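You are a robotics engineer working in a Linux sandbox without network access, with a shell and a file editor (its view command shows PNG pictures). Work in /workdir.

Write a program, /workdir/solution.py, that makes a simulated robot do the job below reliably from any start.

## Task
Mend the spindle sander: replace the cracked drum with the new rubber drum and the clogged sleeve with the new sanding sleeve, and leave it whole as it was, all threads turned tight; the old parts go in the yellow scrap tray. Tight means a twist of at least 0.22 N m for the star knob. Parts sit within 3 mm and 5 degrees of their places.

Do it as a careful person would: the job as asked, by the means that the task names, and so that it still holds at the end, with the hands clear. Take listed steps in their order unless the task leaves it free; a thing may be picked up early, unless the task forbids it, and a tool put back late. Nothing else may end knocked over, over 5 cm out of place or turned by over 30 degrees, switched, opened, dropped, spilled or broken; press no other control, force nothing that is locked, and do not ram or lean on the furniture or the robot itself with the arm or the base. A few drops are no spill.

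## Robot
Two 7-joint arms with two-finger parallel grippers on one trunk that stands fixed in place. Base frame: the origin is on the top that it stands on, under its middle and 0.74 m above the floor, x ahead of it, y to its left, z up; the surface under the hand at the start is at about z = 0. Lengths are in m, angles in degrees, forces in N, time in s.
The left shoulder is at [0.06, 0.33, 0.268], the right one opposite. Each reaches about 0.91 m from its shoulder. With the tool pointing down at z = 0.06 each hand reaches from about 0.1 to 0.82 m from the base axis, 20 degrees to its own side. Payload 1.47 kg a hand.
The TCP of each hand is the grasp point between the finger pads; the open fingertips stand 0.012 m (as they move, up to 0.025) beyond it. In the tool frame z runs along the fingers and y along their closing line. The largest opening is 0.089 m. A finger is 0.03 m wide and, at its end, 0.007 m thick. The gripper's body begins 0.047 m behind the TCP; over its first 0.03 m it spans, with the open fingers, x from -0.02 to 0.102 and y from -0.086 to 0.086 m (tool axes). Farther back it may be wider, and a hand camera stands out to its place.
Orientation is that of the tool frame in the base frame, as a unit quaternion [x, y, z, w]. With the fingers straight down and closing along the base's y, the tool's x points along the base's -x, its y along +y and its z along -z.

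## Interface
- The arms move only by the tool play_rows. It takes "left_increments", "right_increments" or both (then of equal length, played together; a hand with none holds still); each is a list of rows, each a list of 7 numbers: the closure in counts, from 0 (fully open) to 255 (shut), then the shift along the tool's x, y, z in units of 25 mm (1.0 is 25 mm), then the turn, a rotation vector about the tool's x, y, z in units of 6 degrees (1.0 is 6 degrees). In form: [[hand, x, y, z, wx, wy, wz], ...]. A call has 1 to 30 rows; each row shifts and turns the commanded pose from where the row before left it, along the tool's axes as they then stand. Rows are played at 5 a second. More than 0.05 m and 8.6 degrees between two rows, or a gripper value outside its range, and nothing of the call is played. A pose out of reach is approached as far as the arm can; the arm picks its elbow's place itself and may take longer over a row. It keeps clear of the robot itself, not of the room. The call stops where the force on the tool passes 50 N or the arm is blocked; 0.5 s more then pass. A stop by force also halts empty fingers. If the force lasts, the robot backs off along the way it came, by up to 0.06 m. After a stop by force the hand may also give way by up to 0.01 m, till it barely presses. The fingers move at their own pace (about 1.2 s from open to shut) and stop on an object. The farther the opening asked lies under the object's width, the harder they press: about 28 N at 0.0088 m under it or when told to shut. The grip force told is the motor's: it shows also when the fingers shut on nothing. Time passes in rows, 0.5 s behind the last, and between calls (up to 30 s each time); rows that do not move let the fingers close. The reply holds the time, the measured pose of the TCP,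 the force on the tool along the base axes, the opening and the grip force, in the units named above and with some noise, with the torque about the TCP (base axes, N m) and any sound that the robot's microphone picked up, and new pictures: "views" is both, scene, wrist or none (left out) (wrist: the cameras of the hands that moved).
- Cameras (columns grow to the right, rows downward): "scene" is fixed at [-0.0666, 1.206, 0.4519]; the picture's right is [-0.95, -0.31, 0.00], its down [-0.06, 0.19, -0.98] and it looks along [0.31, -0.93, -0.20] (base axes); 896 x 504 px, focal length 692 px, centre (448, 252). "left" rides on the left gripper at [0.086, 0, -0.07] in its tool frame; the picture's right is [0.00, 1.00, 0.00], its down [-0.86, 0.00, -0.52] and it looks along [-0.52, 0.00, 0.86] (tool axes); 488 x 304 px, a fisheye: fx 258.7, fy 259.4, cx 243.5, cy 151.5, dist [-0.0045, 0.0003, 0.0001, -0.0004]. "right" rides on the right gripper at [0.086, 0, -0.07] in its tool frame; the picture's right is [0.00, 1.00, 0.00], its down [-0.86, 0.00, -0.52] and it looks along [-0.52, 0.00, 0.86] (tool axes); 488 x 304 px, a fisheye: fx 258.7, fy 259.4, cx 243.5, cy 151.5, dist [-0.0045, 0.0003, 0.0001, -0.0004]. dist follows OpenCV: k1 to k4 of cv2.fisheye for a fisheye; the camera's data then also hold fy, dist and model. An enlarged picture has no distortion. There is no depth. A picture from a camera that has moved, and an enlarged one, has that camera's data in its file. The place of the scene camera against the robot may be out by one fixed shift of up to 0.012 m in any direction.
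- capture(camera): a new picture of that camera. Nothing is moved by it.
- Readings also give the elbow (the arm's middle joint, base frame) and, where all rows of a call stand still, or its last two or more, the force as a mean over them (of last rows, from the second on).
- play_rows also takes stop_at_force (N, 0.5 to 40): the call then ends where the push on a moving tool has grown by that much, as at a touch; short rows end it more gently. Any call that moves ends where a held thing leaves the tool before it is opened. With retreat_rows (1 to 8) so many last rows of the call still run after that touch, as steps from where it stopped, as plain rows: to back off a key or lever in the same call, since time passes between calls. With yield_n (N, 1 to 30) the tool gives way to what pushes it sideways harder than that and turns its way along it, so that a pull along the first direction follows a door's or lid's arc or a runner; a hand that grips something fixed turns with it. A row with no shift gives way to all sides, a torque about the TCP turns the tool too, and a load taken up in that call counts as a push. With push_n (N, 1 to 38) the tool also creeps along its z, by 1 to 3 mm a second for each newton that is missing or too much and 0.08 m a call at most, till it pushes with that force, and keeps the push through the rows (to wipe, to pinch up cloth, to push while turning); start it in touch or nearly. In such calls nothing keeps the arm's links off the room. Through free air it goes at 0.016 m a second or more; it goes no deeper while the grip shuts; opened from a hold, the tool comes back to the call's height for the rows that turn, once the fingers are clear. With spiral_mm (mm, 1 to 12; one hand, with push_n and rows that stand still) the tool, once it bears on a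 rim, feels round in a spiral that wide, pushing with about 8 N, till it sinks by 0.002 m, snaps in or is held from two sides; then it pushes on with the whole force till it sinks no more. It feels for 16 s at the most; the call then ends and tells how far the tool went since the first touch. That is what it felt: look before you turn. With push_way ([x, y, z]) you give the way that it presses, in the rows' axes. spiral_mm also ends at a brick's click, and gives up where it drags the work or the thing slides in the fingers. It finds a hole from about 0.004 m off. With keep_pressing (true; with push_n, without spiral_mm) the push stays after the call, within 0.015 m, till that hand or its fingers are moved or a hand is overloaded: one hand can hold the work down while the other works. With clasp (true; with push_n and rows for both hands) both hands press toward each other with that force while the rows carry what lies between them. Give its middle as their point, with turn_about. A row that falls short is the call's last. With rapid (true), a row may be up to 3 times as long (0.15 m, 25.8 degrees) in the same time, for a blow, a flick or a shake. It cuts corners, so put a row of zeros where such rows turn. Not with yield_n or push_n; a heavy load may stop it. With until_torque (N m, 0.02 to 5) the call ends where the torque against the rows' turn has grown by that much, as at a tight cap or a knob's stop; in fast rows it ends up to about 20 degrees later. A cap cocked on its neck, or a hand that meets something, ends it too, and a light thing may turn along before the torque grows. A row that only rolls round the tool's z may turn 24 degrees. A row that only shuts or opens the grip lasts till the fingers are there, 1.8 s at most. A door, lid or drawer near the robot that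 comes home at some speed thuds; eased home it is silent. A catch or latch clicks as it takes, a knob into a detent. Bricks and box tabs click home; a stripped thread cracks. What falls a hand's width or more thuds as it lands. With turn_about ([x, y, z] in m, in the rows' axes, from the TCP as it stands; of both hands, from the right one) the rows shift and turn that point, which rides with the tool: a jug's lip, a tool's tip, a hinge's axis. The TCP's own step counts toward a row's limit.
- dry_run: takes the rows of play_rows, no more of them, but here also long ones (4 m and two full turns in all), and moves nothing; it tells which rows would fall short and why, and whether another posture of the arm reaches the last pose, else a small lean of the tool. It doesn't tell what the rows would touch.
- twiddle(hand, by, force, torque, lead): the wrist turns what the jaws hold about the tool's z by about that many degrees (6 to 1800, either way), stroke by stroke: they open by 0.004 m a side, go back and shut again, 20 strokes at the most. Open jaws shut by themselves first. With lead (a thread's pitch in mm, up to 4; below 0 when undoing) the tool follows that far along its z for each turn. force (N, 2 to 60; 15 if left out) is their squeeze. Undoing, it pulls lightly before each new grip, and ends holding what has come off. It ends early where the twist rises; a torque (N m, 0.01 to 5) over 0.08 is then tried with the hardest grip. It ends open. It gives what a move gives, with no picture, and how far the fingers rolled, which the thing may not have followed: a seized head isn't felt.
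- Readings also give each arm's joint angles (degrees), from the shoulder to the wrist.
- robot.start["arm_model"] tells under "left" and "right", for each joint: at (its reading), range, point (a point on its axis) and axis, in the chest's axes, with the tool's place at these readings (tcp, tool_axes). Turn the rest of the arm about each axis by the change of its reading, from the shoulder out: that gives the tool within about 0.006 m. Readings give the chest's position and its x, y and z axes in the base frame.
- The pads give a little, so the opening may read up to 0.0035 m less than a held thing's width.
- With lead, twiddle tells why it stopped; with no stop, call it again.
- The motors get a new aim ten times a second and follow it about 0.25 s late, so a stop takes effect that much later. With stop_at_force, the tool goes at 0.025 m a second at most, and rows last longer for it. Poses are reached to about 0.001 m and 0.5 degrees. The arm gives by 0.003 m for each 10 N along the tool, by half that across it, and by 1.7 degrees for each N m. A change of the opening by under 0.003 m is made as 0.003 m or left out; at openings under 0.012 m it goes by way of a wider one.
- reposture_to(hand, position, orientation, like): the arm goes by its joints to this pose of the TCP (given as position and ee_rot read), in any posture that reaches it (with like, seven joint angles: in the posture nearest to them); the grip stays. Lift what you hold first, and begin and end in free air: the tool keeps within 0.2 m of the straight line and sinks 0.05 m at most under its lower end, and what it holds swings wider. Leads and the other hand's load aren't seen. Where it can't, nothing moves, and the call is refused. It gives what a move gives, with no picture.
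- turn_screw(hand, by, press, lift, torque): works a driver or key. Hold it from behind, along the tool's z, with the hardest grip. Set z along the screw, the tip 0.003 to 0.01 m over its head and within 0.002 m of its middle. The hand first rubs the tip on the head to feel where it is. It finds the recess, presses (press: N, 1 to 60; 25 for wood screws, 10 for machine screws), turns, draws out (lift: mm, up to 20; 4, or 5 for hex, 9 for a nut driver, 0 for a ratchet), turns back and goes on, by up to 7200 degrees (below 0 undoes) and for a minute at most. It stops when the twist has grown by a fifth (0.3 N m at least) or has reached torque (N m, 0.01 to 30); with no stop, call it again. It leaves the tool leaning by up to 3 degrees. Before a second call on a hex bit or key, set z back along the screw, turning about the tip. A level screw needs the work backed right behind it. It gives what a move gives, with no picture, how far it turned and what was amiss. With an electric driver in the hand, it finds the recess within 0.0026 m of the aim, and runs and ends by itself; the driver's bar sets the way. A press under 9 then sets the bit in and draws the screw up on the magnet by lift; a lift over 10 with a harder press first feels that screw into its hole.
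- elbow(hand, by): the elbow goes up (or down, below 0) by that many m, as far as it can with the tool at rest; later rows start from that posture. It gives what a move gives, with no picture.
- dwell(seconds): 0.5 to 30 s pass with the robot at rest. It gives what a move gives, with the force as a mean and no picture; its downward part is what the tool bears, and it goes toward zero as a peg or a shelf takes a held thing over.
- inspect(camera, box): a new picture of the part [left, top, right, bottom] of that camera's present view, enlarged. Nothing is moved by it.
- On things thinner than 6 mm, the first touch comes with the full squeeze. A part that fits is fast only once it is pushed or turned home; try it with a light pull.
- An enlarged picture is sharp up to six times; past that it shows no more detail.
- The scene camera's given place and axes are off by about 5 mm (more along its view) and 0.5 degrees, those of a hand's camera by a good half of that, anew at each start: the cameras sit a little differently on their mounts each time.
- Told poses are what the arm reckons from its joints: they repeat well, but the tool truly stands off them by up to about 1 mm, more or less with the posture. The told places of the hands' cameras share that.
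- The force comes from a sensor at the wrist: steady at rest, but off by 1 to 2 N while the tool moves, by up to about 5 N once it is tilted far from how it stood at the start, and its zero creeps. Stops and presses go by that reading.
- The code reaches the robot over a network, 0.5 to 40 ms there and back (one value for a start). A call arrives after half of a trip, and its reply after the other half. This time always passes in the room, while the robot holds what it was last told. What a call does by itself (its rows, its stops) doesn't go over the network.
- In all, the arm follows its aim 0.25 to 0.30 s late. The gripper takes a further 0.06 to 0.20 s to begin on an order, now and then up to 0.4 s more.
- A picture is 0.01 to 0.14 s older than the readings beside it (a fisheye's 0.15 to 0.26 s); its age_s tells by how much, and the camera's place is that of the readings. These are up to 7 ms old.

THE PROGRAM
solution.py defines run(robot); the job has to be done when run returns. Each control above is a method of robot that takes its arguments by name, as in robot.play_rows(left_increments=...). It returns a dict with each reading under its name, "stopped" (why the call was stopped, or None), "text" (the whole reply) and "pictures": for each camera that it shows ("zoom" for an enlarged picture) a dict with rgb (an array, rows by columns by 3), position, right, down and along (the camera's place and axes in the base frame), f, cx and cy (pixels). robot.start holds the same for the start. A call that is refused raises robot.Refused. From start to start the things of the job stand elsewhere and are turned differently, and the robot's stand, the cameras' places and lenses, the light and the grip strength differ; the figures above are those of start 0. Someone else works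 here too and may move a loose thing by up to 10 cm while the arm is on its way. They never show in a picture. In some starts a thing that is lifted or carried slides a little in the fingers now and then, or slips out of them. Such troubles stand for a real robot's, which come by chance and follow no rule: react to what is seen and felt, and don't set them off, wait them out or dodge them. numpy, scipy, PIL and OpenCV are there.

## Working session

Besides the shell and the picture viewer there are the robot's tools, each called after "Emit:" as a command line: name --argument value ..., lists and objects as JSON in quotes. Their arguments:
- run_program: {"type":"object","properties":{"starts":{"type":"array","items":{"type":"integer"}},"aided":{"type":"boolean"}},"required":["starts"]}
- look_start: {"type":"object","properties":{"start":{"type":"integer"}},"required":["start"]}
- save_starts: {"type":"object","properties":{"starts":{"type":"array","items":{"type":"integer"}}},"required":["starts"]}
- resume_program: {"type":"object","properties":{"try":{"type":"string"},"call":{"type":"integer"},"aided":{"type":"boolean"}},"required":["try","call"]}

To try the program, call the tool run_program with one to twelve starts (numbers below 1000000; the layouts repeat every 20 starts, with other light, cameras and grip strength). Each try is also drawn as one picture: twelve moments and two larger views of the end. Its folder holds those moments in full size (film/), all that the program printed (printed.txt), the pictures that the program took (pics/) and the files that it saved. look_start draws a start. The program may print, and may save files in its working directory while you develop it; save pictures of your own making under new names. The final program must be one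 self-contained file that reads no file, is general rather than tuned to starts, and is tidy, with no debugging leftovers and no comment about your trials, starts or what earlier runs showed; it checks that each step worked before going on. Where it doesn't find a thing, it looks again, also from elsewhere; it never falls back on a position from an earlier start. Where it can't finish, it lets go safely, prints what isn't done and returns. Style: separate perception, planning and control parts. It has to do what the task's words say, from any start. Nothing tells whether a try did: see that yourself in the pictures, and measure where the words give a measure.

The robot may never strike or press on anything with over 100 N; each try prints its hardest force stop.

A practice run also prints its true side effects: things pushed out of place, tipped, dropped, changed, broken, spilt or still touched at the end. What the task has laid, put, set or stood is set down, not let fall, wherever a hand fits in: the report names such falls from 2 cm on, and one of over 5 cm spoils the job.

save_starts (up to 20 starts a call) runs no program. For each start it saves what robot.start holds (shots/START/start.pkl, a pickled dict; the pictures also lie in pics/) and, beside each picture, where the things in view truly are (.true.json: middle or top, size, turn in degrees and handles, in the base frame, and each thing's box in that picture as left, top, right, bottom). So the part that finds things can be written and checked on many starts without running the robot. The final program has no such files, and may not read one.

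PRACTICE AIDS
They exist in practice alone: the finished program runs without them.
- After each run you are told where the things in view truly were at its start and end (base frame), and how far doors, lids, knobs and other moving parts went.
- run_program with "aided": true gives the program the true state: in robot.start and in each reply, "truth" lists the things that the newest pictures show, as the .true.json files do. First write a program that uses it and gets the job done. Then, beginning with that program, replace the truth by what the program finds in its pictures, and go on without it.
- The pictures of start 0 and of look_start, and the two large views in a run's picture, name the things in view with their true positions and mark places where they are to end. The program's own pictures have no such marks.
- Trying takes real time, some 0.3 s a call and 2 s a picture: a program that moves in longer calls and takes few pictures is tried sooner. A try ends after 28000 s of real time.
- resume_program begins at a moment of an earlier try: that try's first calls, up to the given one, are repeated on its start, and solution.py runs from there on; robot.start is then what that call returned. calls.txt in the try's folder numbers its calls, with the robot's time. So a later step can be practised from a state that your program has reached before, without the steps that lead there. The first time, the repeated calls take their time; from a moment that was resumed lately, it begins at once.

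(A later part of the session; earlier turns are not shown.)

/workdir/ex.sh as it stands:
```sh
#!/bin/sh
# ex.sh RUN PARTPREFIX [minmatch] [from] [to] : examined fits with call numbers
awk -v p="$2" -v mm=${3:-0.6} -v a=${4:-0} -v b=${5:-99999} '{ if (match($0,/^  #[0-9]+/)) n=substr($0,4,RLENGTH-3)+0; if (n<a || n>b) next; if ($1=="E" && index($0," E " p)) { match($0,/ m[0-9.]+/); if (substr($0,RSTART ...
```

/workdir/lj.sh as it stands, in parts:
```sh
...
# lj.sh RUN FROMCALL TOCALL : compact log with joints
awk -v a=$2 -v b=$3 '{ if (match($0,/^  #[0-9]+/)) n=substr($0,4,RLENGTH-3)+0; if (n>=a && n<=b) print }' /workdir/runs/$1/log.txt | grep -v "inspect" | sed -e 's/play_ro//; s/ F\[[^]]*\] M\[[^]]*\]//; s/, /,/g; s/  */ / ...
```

Emit:
run_program --starts '[121,122,123,124,125,126]' --aided true

```text
start 121: the program ran to its end; ended at 1830 s after 1124 calls; force stops 0; side effects: none; picture: runs/031_start121/film.png
truly, at the start (base frame, m): new rubber drum middle [0.197, 0.162, 0.03], turned 147.0 degrees; new sanding sleeve middle [0.341, 0.257, 0.03], turned -122.0 degrees; clamp washer middle [0.265, -0.07, 0.17], turned -90.0 degrees; star knob middle [0.265, -0.07, 0.189], turned -90.0 degrees; clogged sleeve middle [0.265, -0.07, 0.134], turned -90.0 degrees; yellow scrap tray top [0.27, -0.325, 0.004], turned -90.0 degrees; spindle sander middle [0.27, -0.07, 0.093], turned -90.0 degrees; leaflet middle [0.596, -0.217, 0.133], turned -91.0 degrees
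truly, at the end (base frame, m): new sanding sleeve middle [0.265, -0.07, 0.134], turned -170.0 degrees; clamp washer middle [0.265, -0.07, 0.17], turned 160.0 degrees; star knob middle [0.265, -0.07, 0.189], turned 158.0 degrees; cracked drum middle [0.308, -0.37, 0.034], turned -150.0 degrees; clogged sleeve middle [0.293, -0.289, 0.034], turned -132.0 degrees; yellow scrap tray top [0.27, -0.325, 0.004], turned -90.0 degrees; yellow scrap tray middle [0.27, -0.325, 0.018], turned -90.0 degrees; spindle sander middle [0.27, -0.07, 0.093], turned -90.0 degrees; leaflet middle [0.596, -0.217, 0.133], turned -91.0 degrees
INJECT [('star knob', 0, [0.63]), ('clamp washer', 0, [0.44]), ('star knob', 1, [0.2])]
Trying again: INJECTED drop of star knob
Backing out: the star knob has left the fingers
Trying again: INJECTED drop of clamp washer
Backing out: the clamp washer has left the fingers
Trying again: INJECTED drop of star knob
Backing out: the star knob has left the fingers
Trying again: the left hand was stopped on its way (stopped in row 12 (left hand): the held thing left the tool; the commanded pose is now the measured one)
Backing out: the star knob has left the fingers
Trying again: the star knob is nowhere to be seen
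END 0

start 122: the program ran to its end; ended at 7365 s after 2847 calls; force stops 0; side effects: none; picture: runs/031_start122/film.png
truly, at the start (base frame, m): new rubber drum middle [0.42, 0.014, 0.03], turned 163.0 degrees; new sanding sleeve middle [0.184, 0.211, 0.03], turned -57.0 degrees; clamp washer middle [0.265, -0.07, 0.17], turned -90.0 degrees; star knob middle [0.265, -0.07, 0.189], turned -90.0 degrees; clogged sleeve middle [0.265, -0.07, 0.134], turned -90.0 degrees; yellow scrap tray top [0.27, -0.325, 0.004], turned -90.0 degrees; spindle sander middle [0.27, -0.07, 0.093], turned -90.0 degrees
truly, at the end (base frame, m): new rubber drum middle [0.42, 0.014, 0.03], turned 163.0 degrees; new sanding sleeve middle [0.184, 0.211, 0.03], turned -57.0 degrees; clamp washer middle [0.265, -0.07, 0.17], turned -90.0 degrees; star knob middle [0.216, -0.023, 0.116], turned 67.0 degrees; clogged sleeve middle [0.265, -0.07, 0.134], turned -90.0 degrees; yellow scrap tray top [0.27, -0.325, 0.004], turned -90.0 degrees; spindle sander middle [0.27, -0.07, 0.093], turned -90.0 degrees
INJECT [('clamp washer', 1, [0.11]), ('star knob', 0, [0.56]), ('clamp washer', 0, [0.19])]
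Trying again: INJECTED drop of star knob
Backing out: the star knob has left the fingers
Trying again: the star knob is nowhere to be seen
Trying again: the star knob is nowhere to be seen
Trying again: the star knob is nowhere to be seen
Trying again: the star knob is nowhere to be seen
Trying again: the star knob is nowhere to be seen
Trying again: the star knob is nowhere to be seen
Trying again: the star knob is nowhere to be seen
Trying again: the star knob is nowhere to be seen
Trying again: the star knob is nowhere to be seen
Trying again: the star knob is nowhere to be seen
Trying again: the star knob is nowhere to be seen
Trying again: the star knob is nowhere to be seen
Trying again: the star knob is nowhere to be seen
Giving up: 14 attempts were not enough
Not done: take off the star knob; take off the clamp washer; put the clogged sleeve in the tray; put the cracked drum in the tray; fit the new rubber drum; fit the new sanding sleeve; refit the clamp washer; screw the star knob on tight; see that both old parts are in the tray
END 9

start 123: the program ran to its end; ended at 3024 s after 1616 calls; force stops 0; side effects: none; picture: runs/031_start123/film.png
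truly, at the start (base frame, m): new rubber drum middle [0.374, 0.276, 0.03], turned 75.0 degrees; new sanding sleeve middle [0.191, 0.287, 0.03], turned -52.0 degrees; clamp washer middle [0.215, 0.08, 0.17], turned -90.0 degrees; star knob middle [0.215, 0.08, 0.189], turned -90.0 degrees; clogged sleeve middle [0.215, 0.08, 0.134], turned -90.0 degrees; yellow scrap tray top [0.22, -0.175, 0.004], turned -90.0 degrees; spindle sander middle [0.22, 0.08, 0.093], turned -90.0 degrees; leaflet middle [0.461, -0.233, 0.133], turned -99.0 degrees
truly, at the end (base frame, m): new rubber drum middle [0.215, 0.08, 0.134], turned 26.0 degrees; new sanding sleeve middle [0.155, 0.22, 0.03], turned -55.0 degrees; clamp washer middle [0.274, 0.11, 0.106], turned -95.0 degrees; star knob middle [0.22, 0.021, 0.12], turned 120.0 degrees; cracked drum middle [0.186, -0.126, 0.034], turned -131.0 degrees; clogged sleeve middle [0.251, -0.143, 0.034], turned -115.0 degrees; yellow scrap tray top [0.22, -0.175, 0.004], turned -90.0 degrees; spindle sander middle [0.22, 0.08, 0.093], turned -90.0 degrees; long side board middle [0.185, -0.756, 0.031], turned 0.0 degrees
INJECT [('star knob', 0, [0.56]), ('clamp washer', 1, [0.8]), ('star knob', 1, [0.34])]
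Trying again: INJECTED drop of star knob
Backing out: the star knob has left the fingers
Trying again: the star knob is nowhere to be seen
Trying again: the new sanding sleeve is not where it was expected
Trying again: the left hand was stopped on its way (left hand out of reach, approached as far as the arm can)
Trying again: the new sanding sleeve is nowhere to be seen
Trying again: the new sanding sleeve is nowhere to be seen
Trying again: no hand can get at the new sanding sleeve
Trying again: the new sanding sleeve is nowhere to be seen
Trying again: no hand can get at the new sanding sleeve
Trying again: the new sanding sleeve is nowhere to be seen
Trying again: no hand can get at the new sanding sleeve
Trying again: the new sanding sleeve is nowhere to be seen
Trying again: no hand can get at the new sanding sleeve
Trying again: the new sanding sleeve is nowhere to be seen
Trying again: no hand can get at the new sanding sleeve
Trying again: no hand can get at the new sanding sleeve
Giving up: 14 attempts were not enough
Not done: fit the new sanding sleeve; refit the clamp washer; screw the star knob on tight; see that both old parts are in the tray
END 4

start 124: the program ran to its end; ended at 4665 s after 1943 calls; force stops 0; side effects: none; picture: runs/031_start124/film.png
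truly, at the start (base frame, m): new rubber drum middle [0.447, 0.276, 0.03], turned 65.0 degrees; new sanding sleeve middle [0.32, 0.392, 0.03], turned 124.0 degrees; clamp washer middle [0.265, 0.13, 0.17], turned -90.0 degrees; star knob middle [0.265, 0.13, 0.189], turned -90.0 degrees; clogged sleeve middle [0.265, 0.13, 0.134], turned -90.0 degrees; yellow scrap tray top [0.27, -0.125, 0.004], turned -90.0 degrees; spindle sander middle [0.27, 0.13, 0.093], turned -90.0 degrees; yellow scrap tray middle [0.27, -0.125, 0.018], turned -90.0 degrees; leaflet middle [0.604, -0.04, 0.133], turned -92.0 degrees
truly, at the end (base frame, m): new sanding sleeve middle [0.266, 0.13, 0.134], turned 66.0 degrees; clamp washer middle [0.265, 0.13, 0.17], turned -79.0 degrees; star knob middle [0.245, 0.004, 0.02], turned 134.0 degrees; cracked drum middle [0.238, -0.106, 0.034], turned -105.0 degrees; clogged sleeve middle [0.294, -0.154, 0.034], turned -119.0 degrees; yellow scrap tray top [0.27, -0.125, 0.004], turned -90.0 degrees; spindle sander middle [0.27, 0.13, 0.093], turned -90.0 degrees; yellow scrap tray middle [0.27, -0.125, 0.018], turned -90.0 degrees; leaflet middle [0.604, -0.04, 0.133], turned -92.0 degrees; long side board middle [0.235, -0.706, 0.031], turned 0.0 degrees; long side board middle [0.235, -0.752, 0.031], turned 0.0 degrees; long side board middle [0.235, -0.798, 0.031], turned 0.0 degrees
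INJECT [('star knob', 1, [0.75]), ('star knob', 0, [0.82]), ('clamp washer', 0, [0.74])]
Trying again: INJECTED drop of star knob
Backing out: the star knob has left the fingers
Trying again: INJECTED drop of clamp washer
Backing out: the clamp washer has left the fingers
Trying again: the fingers did not close on the star knob
Trying again: the star knob is nowhere to be seen
Trying again: the fingers did not close on the star knob
Trying again: the star knob is nowhere to be seen
Trying again: the fingers did not close on the star knob
Trying again: the star knob is nowhere to be seen
Trying again: the fingers did not close on the star knob
Trying again: the star knob is nowhere to be seen
Trying again: the fingers did not close on the star knob
Trying again: the star knob is nowhere to be seen
Trying again: the fingers did not close on the star knob
Trying again: the star knob is nowhere to be seen
Trying again: no hand can get at the star knob
Giving up: 14 attempts were not enough
Not done: screw the star knob on tight; see that both old parts are in the tray
END 2

start 125: the program ran to its end; ended at 1501 s after 1037 calls; force stops 0; side effects: none; picture: runs/031_start125/film.png
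truly, at the start (base frame, m): new rubber drum middle [0.292, 0.209, 0.03], turned -128.0 degrees; new sanding sleeve middle [0.182, 0.276, 0.03], turned 88.0 degrees; clamp washer middle [0.265, 0.03, 0.17], turned -90.0 degrees; star knob middle [0.265, 0.03, 0.189], turned -90.0 degrees; clogged sleeve middle [0.265, 0.03, 0.134], turned -90.0 degrees; yellow scrap tray top [0.27, -0.225, 0.004], turned -90.0 degrees; leaflet middle [0.545, -0.123, 0.133], turned -101.0 degrees; spindle sander middle [0.27, 0.03, 0.093], turned -90.0 degrees; yellow scrap tray middle [0.27, -0.225, 0.018], turned -90.0 degrees
truly, at the end (base frame, m): new rubber drum middle [0.265, 0.03, 0.134], turned 101.0 degrees; new sanding sleeve middle [0.264, 0.03, 0.134], turned 20.0 degrees; clamp washer middle [0.265, 0.03, 0.17], turned 59.0 degrees; star knob middle [0.265, 0.03, 0.189], turned 46.0 degrees; cracked drum middle [0.294, -0.255, 0.034], turned -133.0 degrees; clogged sleeve middle [0.251, -0.192, 0.034], turned -115.0 degrees; yellow scrap tray top [0.27, -0.225, 0.004], turned -90.0 degrees; yellow scrap tray middle [0.27, -0.225, 0.018], turned -90.0 degrees; spindle sander middle [0.27, 0.03, 0.093], turned -90.0 degrees; leaflet middle [0.545, -0.123, 0.133], turned -101.0 degrees
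INJECT [('clamp washer', 1, [0.16]), ('star knob', 1, [0.5]), ('clamp washer', 0, [0.37])]
Trying again: INJECTED drop of clamp washer
Backing out: the clamp washer has left the fingers
Trying again: INJECTED drop of clamp washer
Backing out: the clamp washer has left the fingers
Trying again: INJECTED drop of star knob
Backing out: the star knob has left the fingers
Trying again: the star knob has not caught its thread
END 0

start 126: the program ran to its end; ended at 4890 s after 1944 calls; force stops 0; side effects: none; picture: runs/031_start126/film.png
truly, at the start (base frame, m): new rubber drum middle [0.159, 0.204, 0.03], turned -138.0 degrees; new sanding sleeve middle [0.257, 0.128, 0.03], turned 165.0 degrees; clamp washer middle [0.265, -0.07, 0.17], turned -90.0 degrees; star knob middle [0.265, -0.07, 0.189], turned -90.0 degrees; clogged sleeve middle [0.265, -0.07, 0.134], turned -90.0 degrees; yellow scrap tray top [0.27, -0.325, 0.004], turned -90.0 degrees; spindle sander middle [0.27, -0.07, 0.093], turned -90.0 degrees; leaflet middle [0.575, -0.244, 0.133], turned -85.0 degrees; yellow scrap tray middle [0.27, -0.325, 0.018], turned -90.0 degrees
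truly, at the end (base frame, m): new sanding sleeve middle [0.265, -0.07, 0.134], turned 58.0 degrees; clamp washer middle [0.266, -0.07, 0.17], turned -75.0 degrees; star knob middle [0.384, -0.252, 0.013], turned -134.0 degrees; cracked drum middle [0.307, -0.37, 0.034], turned -151.0 degrees; clogged sleeve middle [0.293, -0.291, 0.034], turned -132.0 degrees; yellow scrap tray top [0.27, -0.325, 0.004], turned -90.0 degrees; spindle sander middle [0.27, -0.07, 0.093], turned -90.0 degrees
INJECT [('clamp washer', 0, [0.79]), ('clamp washer', 1, [0.88]), ('star knob', 0, [0.31])]
Trying again: INJECTED drop of star knob
Backing out: the star knob has left the fingers
Trying again: INJECTED drop of clamp washer
Backing out: the clamp washer has left the fingers
Trying again: INJECTED drop of clamp washer
Backing out: the clamp washer has left the fingers
Trying again: the fingers did not close on the star knob
Trying again: the star knob is nowhere to be seen
Trying again: the fingers did not close on the star knob
Trying again: the star knob is nowhere to be seen
Trying again: the fingers did not close on the star knob
Trying again: the star knob is nowhere to be seen
Trying again: the fingers did not close on the star knob
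Trying again: the star knob is nowhere to be seen
Trying again: the fingers did not close on the star knob
Trying again: the star knob is nowhere to be seen
Trying again: the fingers did not close on the star knob
Trying again: the star knob is nowhere to be seen
Trying again: the fingers did not close on the star knob
Trying again: the star knob is nowhere to be seen
Giving up: 14 attempts were not enough
Not done: screw the star knob on tight; see that both old parts are in the tray
END 2
```

```bash
cd /workdir; grep -n "Trying\|FOUND" runs/031_start123/log.txt | cut -c1-140 | sed -n 3,12p; n=$(grep -n "left hand was stopped" runs/031_start123/log.txt | head -1 | cut -d: -f1); sed -n "$((n-26)),$((n+5))p" runs/031_start123/log.txt | grep -v " E \|inspect" | sed -e 's/play_ro//; s/ F\[[^]]*\] M\[[^]]*\]//; s/, /,/g; s/  */ /g; s/hand would fall short.: //' | cut -c1-210;  ./ex.sh 031_start123 "new sand" 0.66 400 800 | head -30
```

```text
342:Trying again: the star knob is nowhere to be seen
436:   FOUND #346 star knob [0.22  0.022 0.12 ] tilt 90 true ([0.22, 0.021, 0.12], 90)
563:Trying again: the new sanding sleeve is not where it was expected
585:Trying again: the left hand was stopped on its way (left hand out of reach, approached as far as the arm can)
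678:Trying again: the new sanding sleeve is nowhere to be seen
840:Trying again: the new sanding sleeve is nowhere to be seen
897:   FOUND #743 new sanding sleeve [0.141 0.21  0.022] tilt 27 true ([0.155, 0.22, 0.03], 0)
898:Trying again: no hand can get at the new sanding sleeve
1011:Trying again: the new sanding sleeve is nowhere to be seen
1083:   FOUND #915 new sanding sleeve [0.127 0.233 0.024] tilt 34 true ([0.155, 0.22, 0.03], 0)
 #437 l t893 p[0.1893,0.2856,0.1359] yaw177 o0.0650 g0 J[22,-50,-10,169,-2,79,15] 
 T new sanding sleeve [0.164,0.237,0.03] yaw -54.0 tilt 0 in tool [ 14.9 50. 107.2]
Trying again: the new sanding sleeve is not where it was expected
 #439 l t895 p[0.1893,0.2855,0.1359] yaw177 o0.0809 g0 J[22,-50,-10,169,-2,79,15] 
 T new sanding sleeve [0.155,0.22,0.03] yaw -55.0 tilt 0 in tool [ 7.4 67.4 110. ]
 #440 l {'stop_at_force': 15} t897 p[0.1899,0.2853,0.1867] yaw177 o0.0809 g0 J[23,-53,-9,162,-2,89,16] 
 #441 l t898 p[0.189,0.2858,0.1864] yaw177 o0.0889 g0 J[23,-53,-9,162,-2,89,16] 
 #443 l t901 p[0.1899,0.2861,0.22] yaw161 o0.0889 g0 J[28,-79,-5,166,-5,92,7] 
 #444 capture {'camera': 'left'}
 #447 l t904 p[0.1899,0.2861,0.22] yaw161 o0.0889 g0 J[28,-79,-5,166,-5,92,7] 
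 #449 l t911 p[0.1542,0.2193,0.2326] yaw30 o0.0889 g0 J[42,-75,4,163,4,91,-105] 
 #450 capture {'camera': 'left'}
 #453 l t914 p[0.1542,0.2193,0.2327] yaw30 o0.0889 g0 J[42,-75,4,163,4,91,-105] 
 #454 dry {'left "row 7 (row 7: the arm would meet the robot's body; short by 0.072 m and 0.0 degrees; no clear posture reaches the last
 #455 l t915 p[0.1542,0.2193,0.2327] yaw30 o0.0889 g0 J[42,-75,4,163,4,91,-105] 
 #457 l t920 p[0.1539,0.2196,0.1993] yaw130 o0.0889 g0 J[8,-87,26,167,26,98,-36] {'left hand out of reach,approached as far as the arm can': "row 21 (row 21: the arm would meet the robot's body; short by 0.025 
Trying again: the left hand was stopped on its way (left hand out of reach,approached as far as the arm can)
 #458 l t921 p[0.1539,0.2196,0.1996] yaw130 o0.0889 g0 J[8,-87,26,167,26,98,-36] 
 #459 l {'stop_at_force': 15} t924 p[0.1537,0.2197,0.2491] yaw130 o0.0889 g0 J[4,-83,21,159,22,102,-37] 
 #460 l t924 p[0.1537,0.2198,0.2489] yaw130 o0.0889 g0 J[4,-83,21,159,22,102,-37] 
 #462 l t927 p[0.1893,0.2859,0.2204] yaw161 o0.0889 g0 J[-11,-83,17,165,17,97,-25] 
 #463 capture {'camera': 'left'}
Done: put the cracked drum in the tray
Done: fit the new rubber drum
#438 [0.197 0.29 0.03 ] tilt 0 m0.25 b0.10 c0.00 err 68 CONF
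Trying again: the new sanding sleeve is not where it was expected
#445 [0.154 0.219 0.03 ] tilt 0 m0.90 b0.67 c1.00 err 1 far
#446 [0.154 0.219 0.03 ] tilt 0 m0.93 b0.67 c1.00 err 1 far
#451 [0.154 0.22 0.03 ] tilt 0 m0.90 b0.67 c1.00 err 1 close
Trying again: the left hand was stopped on its way (left hand out of reach, approached as far as the arm can)
#482 [0.219 0.077 0.144] tilt 1 m0.69 b0.45 c1.00 err 194 far
Trying again: the new sanding sleeve is nowhere to be seen
#562 [0.154 0.219 0.03 ] tilt 0 m0.92 b0.67 c1.00 err 1 far
#564 [0.134 0.216 0.018] tilt 30 m0.78 b0.47 c1.00 err 24 far
#565 [0.139 0.212 0.024] tilt 30 m0.73 b0.42 c1.00 err 19 far
#607 [0.218 0.077 0.142] tilt 3 m0.66 b0.40 c1.00 err 192 far
Trying again: the new sanding sleeve is nowhere to be seen
#702 [0.154 0.219 0.03 ] tilt 0 m0.92 b0.67 c1.00 err 1 far
#704 [0.135 0.217 0.02 ] tilt 30 m0.77 b0.48 c1.00 err 22 far
#705 [0.155 0.219 0.031] tilt 0 m0.94 b0.71 c1.00 err 0 far
#706 [0.155 0.219 0.03 ] tilt 0 m0.95 b0.70 c1.00 err 0 far
#726 [0.146 0.201 0.024] tilt 29 m0.67 b0.41 c1.00 err 22 far
#727 [0.15 0.197 0.02 ] tilt 28 m0.70 b0.45 c1.00 err 25 far
#733 [0.173 0.239 0.015] tilt 36 m0.69 b0.39 c1.00 err 29 close
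#739 [0.141 0.21 0.022] tilt 27 m0.79 b0.52 c1.00 err 19 close
 FOUND #743 new sanding sleeve [0.141 0.21 0.022] tilt 27 true ([0.155, 0.22, 0.03], 0)
Trying again: no hand can get at the new sanding sleeve
#763 [0.123 0.235 0.016] tilt 35 m0.67 b0.47 c1.00 err 38 far
#776 [0.217 0.077 0.134] tilt 3 m0.67 b0.43 c1.00 err 186 far
```

```bash
cd /workdir; ls; wc -l prog/*.py; cat build.sh; cat prog/a_head.py
```

```text
__pycache__
build.sh
ds.py
ed.py
ex.sh
exp
inj.sh
lg.sh
lib0.py
lj.sh
mont.py
pics
prog
prog_v1
prog_v2
prog_v3
prog_v4
replay.py
runs
shots
solution.py
src
start0
tbl.py
troubles.py
  155 prog/a_head.py
  494 prog/b_see.py
  434 prog/c_plan.py
  173 prog/d_ctl.py
  576 prog/e_job.py
 1832 total
#!/bin/sh
# usage: build.sh [dev] [extra.py]
cd /workdir
cat prog/[a-e]_*.py > solution.py
if [ "$1" = dev ]; then cat src/dev.py >> solution.py; fi
if [ -n "$2" ]; then cat "$2" >> solution.py; fi
python3 -m py_compile solution.py && wc -l solution.py
"""Mend the spindle sander: swap its drum and sleeve, then refit the washer and the star knob.

The file has five parts: the things, perception, planning, control and the job.
Lengths are in m and angles in degrees; places are in the robot's base frame.
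"""
from collections import namedtuple
from contextlib import suppress
from itertools import product

import cv2
import numpy as np
from scipy.optimize import least_squares
from scipy.spatial.transform import Rotation

# ======================================================================================
# The things
# ======================================================================================

UP = np.array([0.0, 0.0, 1.0])

ARM_BASES = {"left": np.array([0.06, 0.33]), "right": np.array([0.06, -0.33])}
SHOULDER_Z = 0.268
FULL_OPENING = 0.0888
CAMERA_PLACE = np.array([0.086, 0.0, -0.07])  # in the tool frame
CAMERA_AXES = np.array([[0.0, 1.0, 0.0], [-0.856, 0.0, -0.517], [-0.517, 0.0, 0.856]])

WORK_AREA = ((-0.06, 0.70), (-0.62, 0.62))  # the x and y ranges in which things are sought
TABLE_Z = 0.100  # the sander's own table
TABLE_HALF = np.array([0.09, 0.115])
RING_RADIUS = 0.042  # the red insert round the spindle
STUD_TOP_Z = 0.185
THREAD_PITCH = 0.00125
KNOB_LOOSE_Z = 0.196  # the height of the knob's centre when it sits on the thread's start
TRAY_HALF = np.array([0.075, 0.09])
TRAY_FLOOR_Z, TRAY_RIM_Z = 0.004, 0.035

Pose = namedtuple("Pose", "centre frame")  # the frame's third column is the part's axis
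Box = namedtuple("Box", "centre yaw half")  # a level rectangle


class Trouble(Exception):
    """A step did not work."""


class Part:
    """A part that is round about one axis. Heights are along that axis, from its centre.

    barrels: (radius, low, high) of the cylinders that it is made of; the fingers take the last.
    rims: (radius, height) of the circular edges that show in pictures.
    seat: the height of its centre in the whole sander.
    reach: how far above its centre the TCP takes it.
    squeeze: how far under its width the fingers are told to close.
    falls: the tilts in which it can come to rest after a fall, other than upright.
    """

    def __init__(self, name, colour, barrels, rims, seat, reach, squeeze, falls=(90,),
                 lobed=False, soft=False, hollow=False):
        self.name, self.colour, self.barrels, self.rims = name, colour, barrels, rims
        self.seat, self.reach, self.squeeze, self.falls = seat, reach, squeeze, falls
        self.lobed, self.soft, self.hollow = lobed, soft, hollow
        self.half = barrels[-1][2]
        self.radius = max(barrel[0] for barrel in barrels)
        self.width = 2 * barrels[-1][0]
        self.bore = min(radius for radius, _ in rims)
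        self.reversible = len(barrels) == 1


def make_drum(name, colour, soft=False):
    rims = [(radius, sign * height) for sign in (1, -1) for radius, height in ((0.0189, 0.0293), (0.0063, 0.0293))]
    return Part(name, colour, [(0.019, -0.03, 0.03)], rims, 0.134, 0.027, 0.008, soft=soft)


def make_sleeve(name, colour):
    rims = [(radius, sign * 0.0296) for sign in (1, -1) for radius in (0.0217, 0.0194)]
    return Part(name, colour, [(0.0217, -0.0295, 0.0295)], rims, 0.1335, 0.027, 0.005, hollow=True)


OLD_DRUM, NEW_DRUM = make_drum("cracked drum", "grey"), make_drum("new rubber drum", "black", soft=True)
OLD_SLEEVE, NEW_SLEEVE = make_sleeve("clogged sleeve", "tan"), make_sleeve("new sanding sleeve", "red")
WASHER = Part("clamp washer", "steel", [(0.022, -0.006, -0.003), (0.014, -0.003, 0.006)],
              [(0.022, -0.006), (0.022, -0.003), (0.014, 0.006), (0.0043, 0.006), (0.0043, -0.006)],
              0.170, 0.0235, 0.012, falls=(180,))
KNOB = Part("star knob", "black", [(0.01, -0.013, -0.001), (0.0195, -0.001, 0.013)],
            [(0.01, -0.013), (0.0045, -0.013)], 0.189, 0.020, 0.010, falls=(50, 90, 180), lobed=True)
OLD_PARTS, NEW_PARTS = (OLD_SLEEVE, OLD_DRUM), (NEW_SLEEVE, NEW_DRUM)


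def wrap(angle, period=360.0):
    return (angle + period / 2) % period - period / 2


def spin(yaw):
    return Rotation.from_euler("z", yaw, degrees=True)


def bearing_of(vector):
    return np.degrees(np.arctan2(vector[1], vector[0]))


def at(place, z):
    return np.array([place[0], place[1], z], float)


def apart(a, b):
    """The level distance between two places."""
    return np.linalg.norm(np.asarray(a)[..., :2] - np.asarray(b)[..., :2], axis=-1)


def upright(centre, yaw=0.0):
    return Pose(np.asarray(centre, float), spin(yaw).as_matrix())


def tilt_of(part, pose):
    """How far the part's axis is from the way that it stands in the sander."""
    rise = abs(pose.frame[2, 2]) if part.reversible else pose.frame[2, 2]
    return np.degrees(np.arccos(np.clip(rise, -1, 1)))


def is_lying(part, pose):
    return 25 < tilt_of(part, pose) < 155


def extent(part, cosine):
    """How far the part reaches from its centre in a direction that has this cosine with its axis."""
    sine = np.sqrt(max(0.0, 1 - cosine ** 2))
    return max(radius * sine + height * cosine for radius, *ends in part.barrels for height in ends)


def depth_below_centre(part, frame):
    return extent(part, -frame[2, 2])


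def ends_of(part, pose):
    return [pose.centre + sign * part.half * pose.frame[:, 2] for sign in (1, -1)]


def top_of(part, pose):
    return pose.centre[2] + extent(part, pose.frame[2, 2])


def fingertip(opening):
    """How far the fingertips stand beyond the TCP."""
    return np.interp(opening, [0.03, 0.044, 0.054, 0.068, FULL_OPENING], [0.025, 0.024, 0.0225, 0.0195, 0.0125])


def grid_of(*ranges):
    """All points of the grid that the given coordinate lists span."""
    return np.stack(np.meshgrid(*ranges, indexing="ij"), -1).reshape(-1, len(ranges))


def within(box, points, margin=0.0):
    local = (np.asarray(points)[..., :2] - box.centre) @ spin(box.yaw).as_matrix()[:2, :2]
    return np.all(np.abs(local) <= box.half + margin, axis=-1)
```

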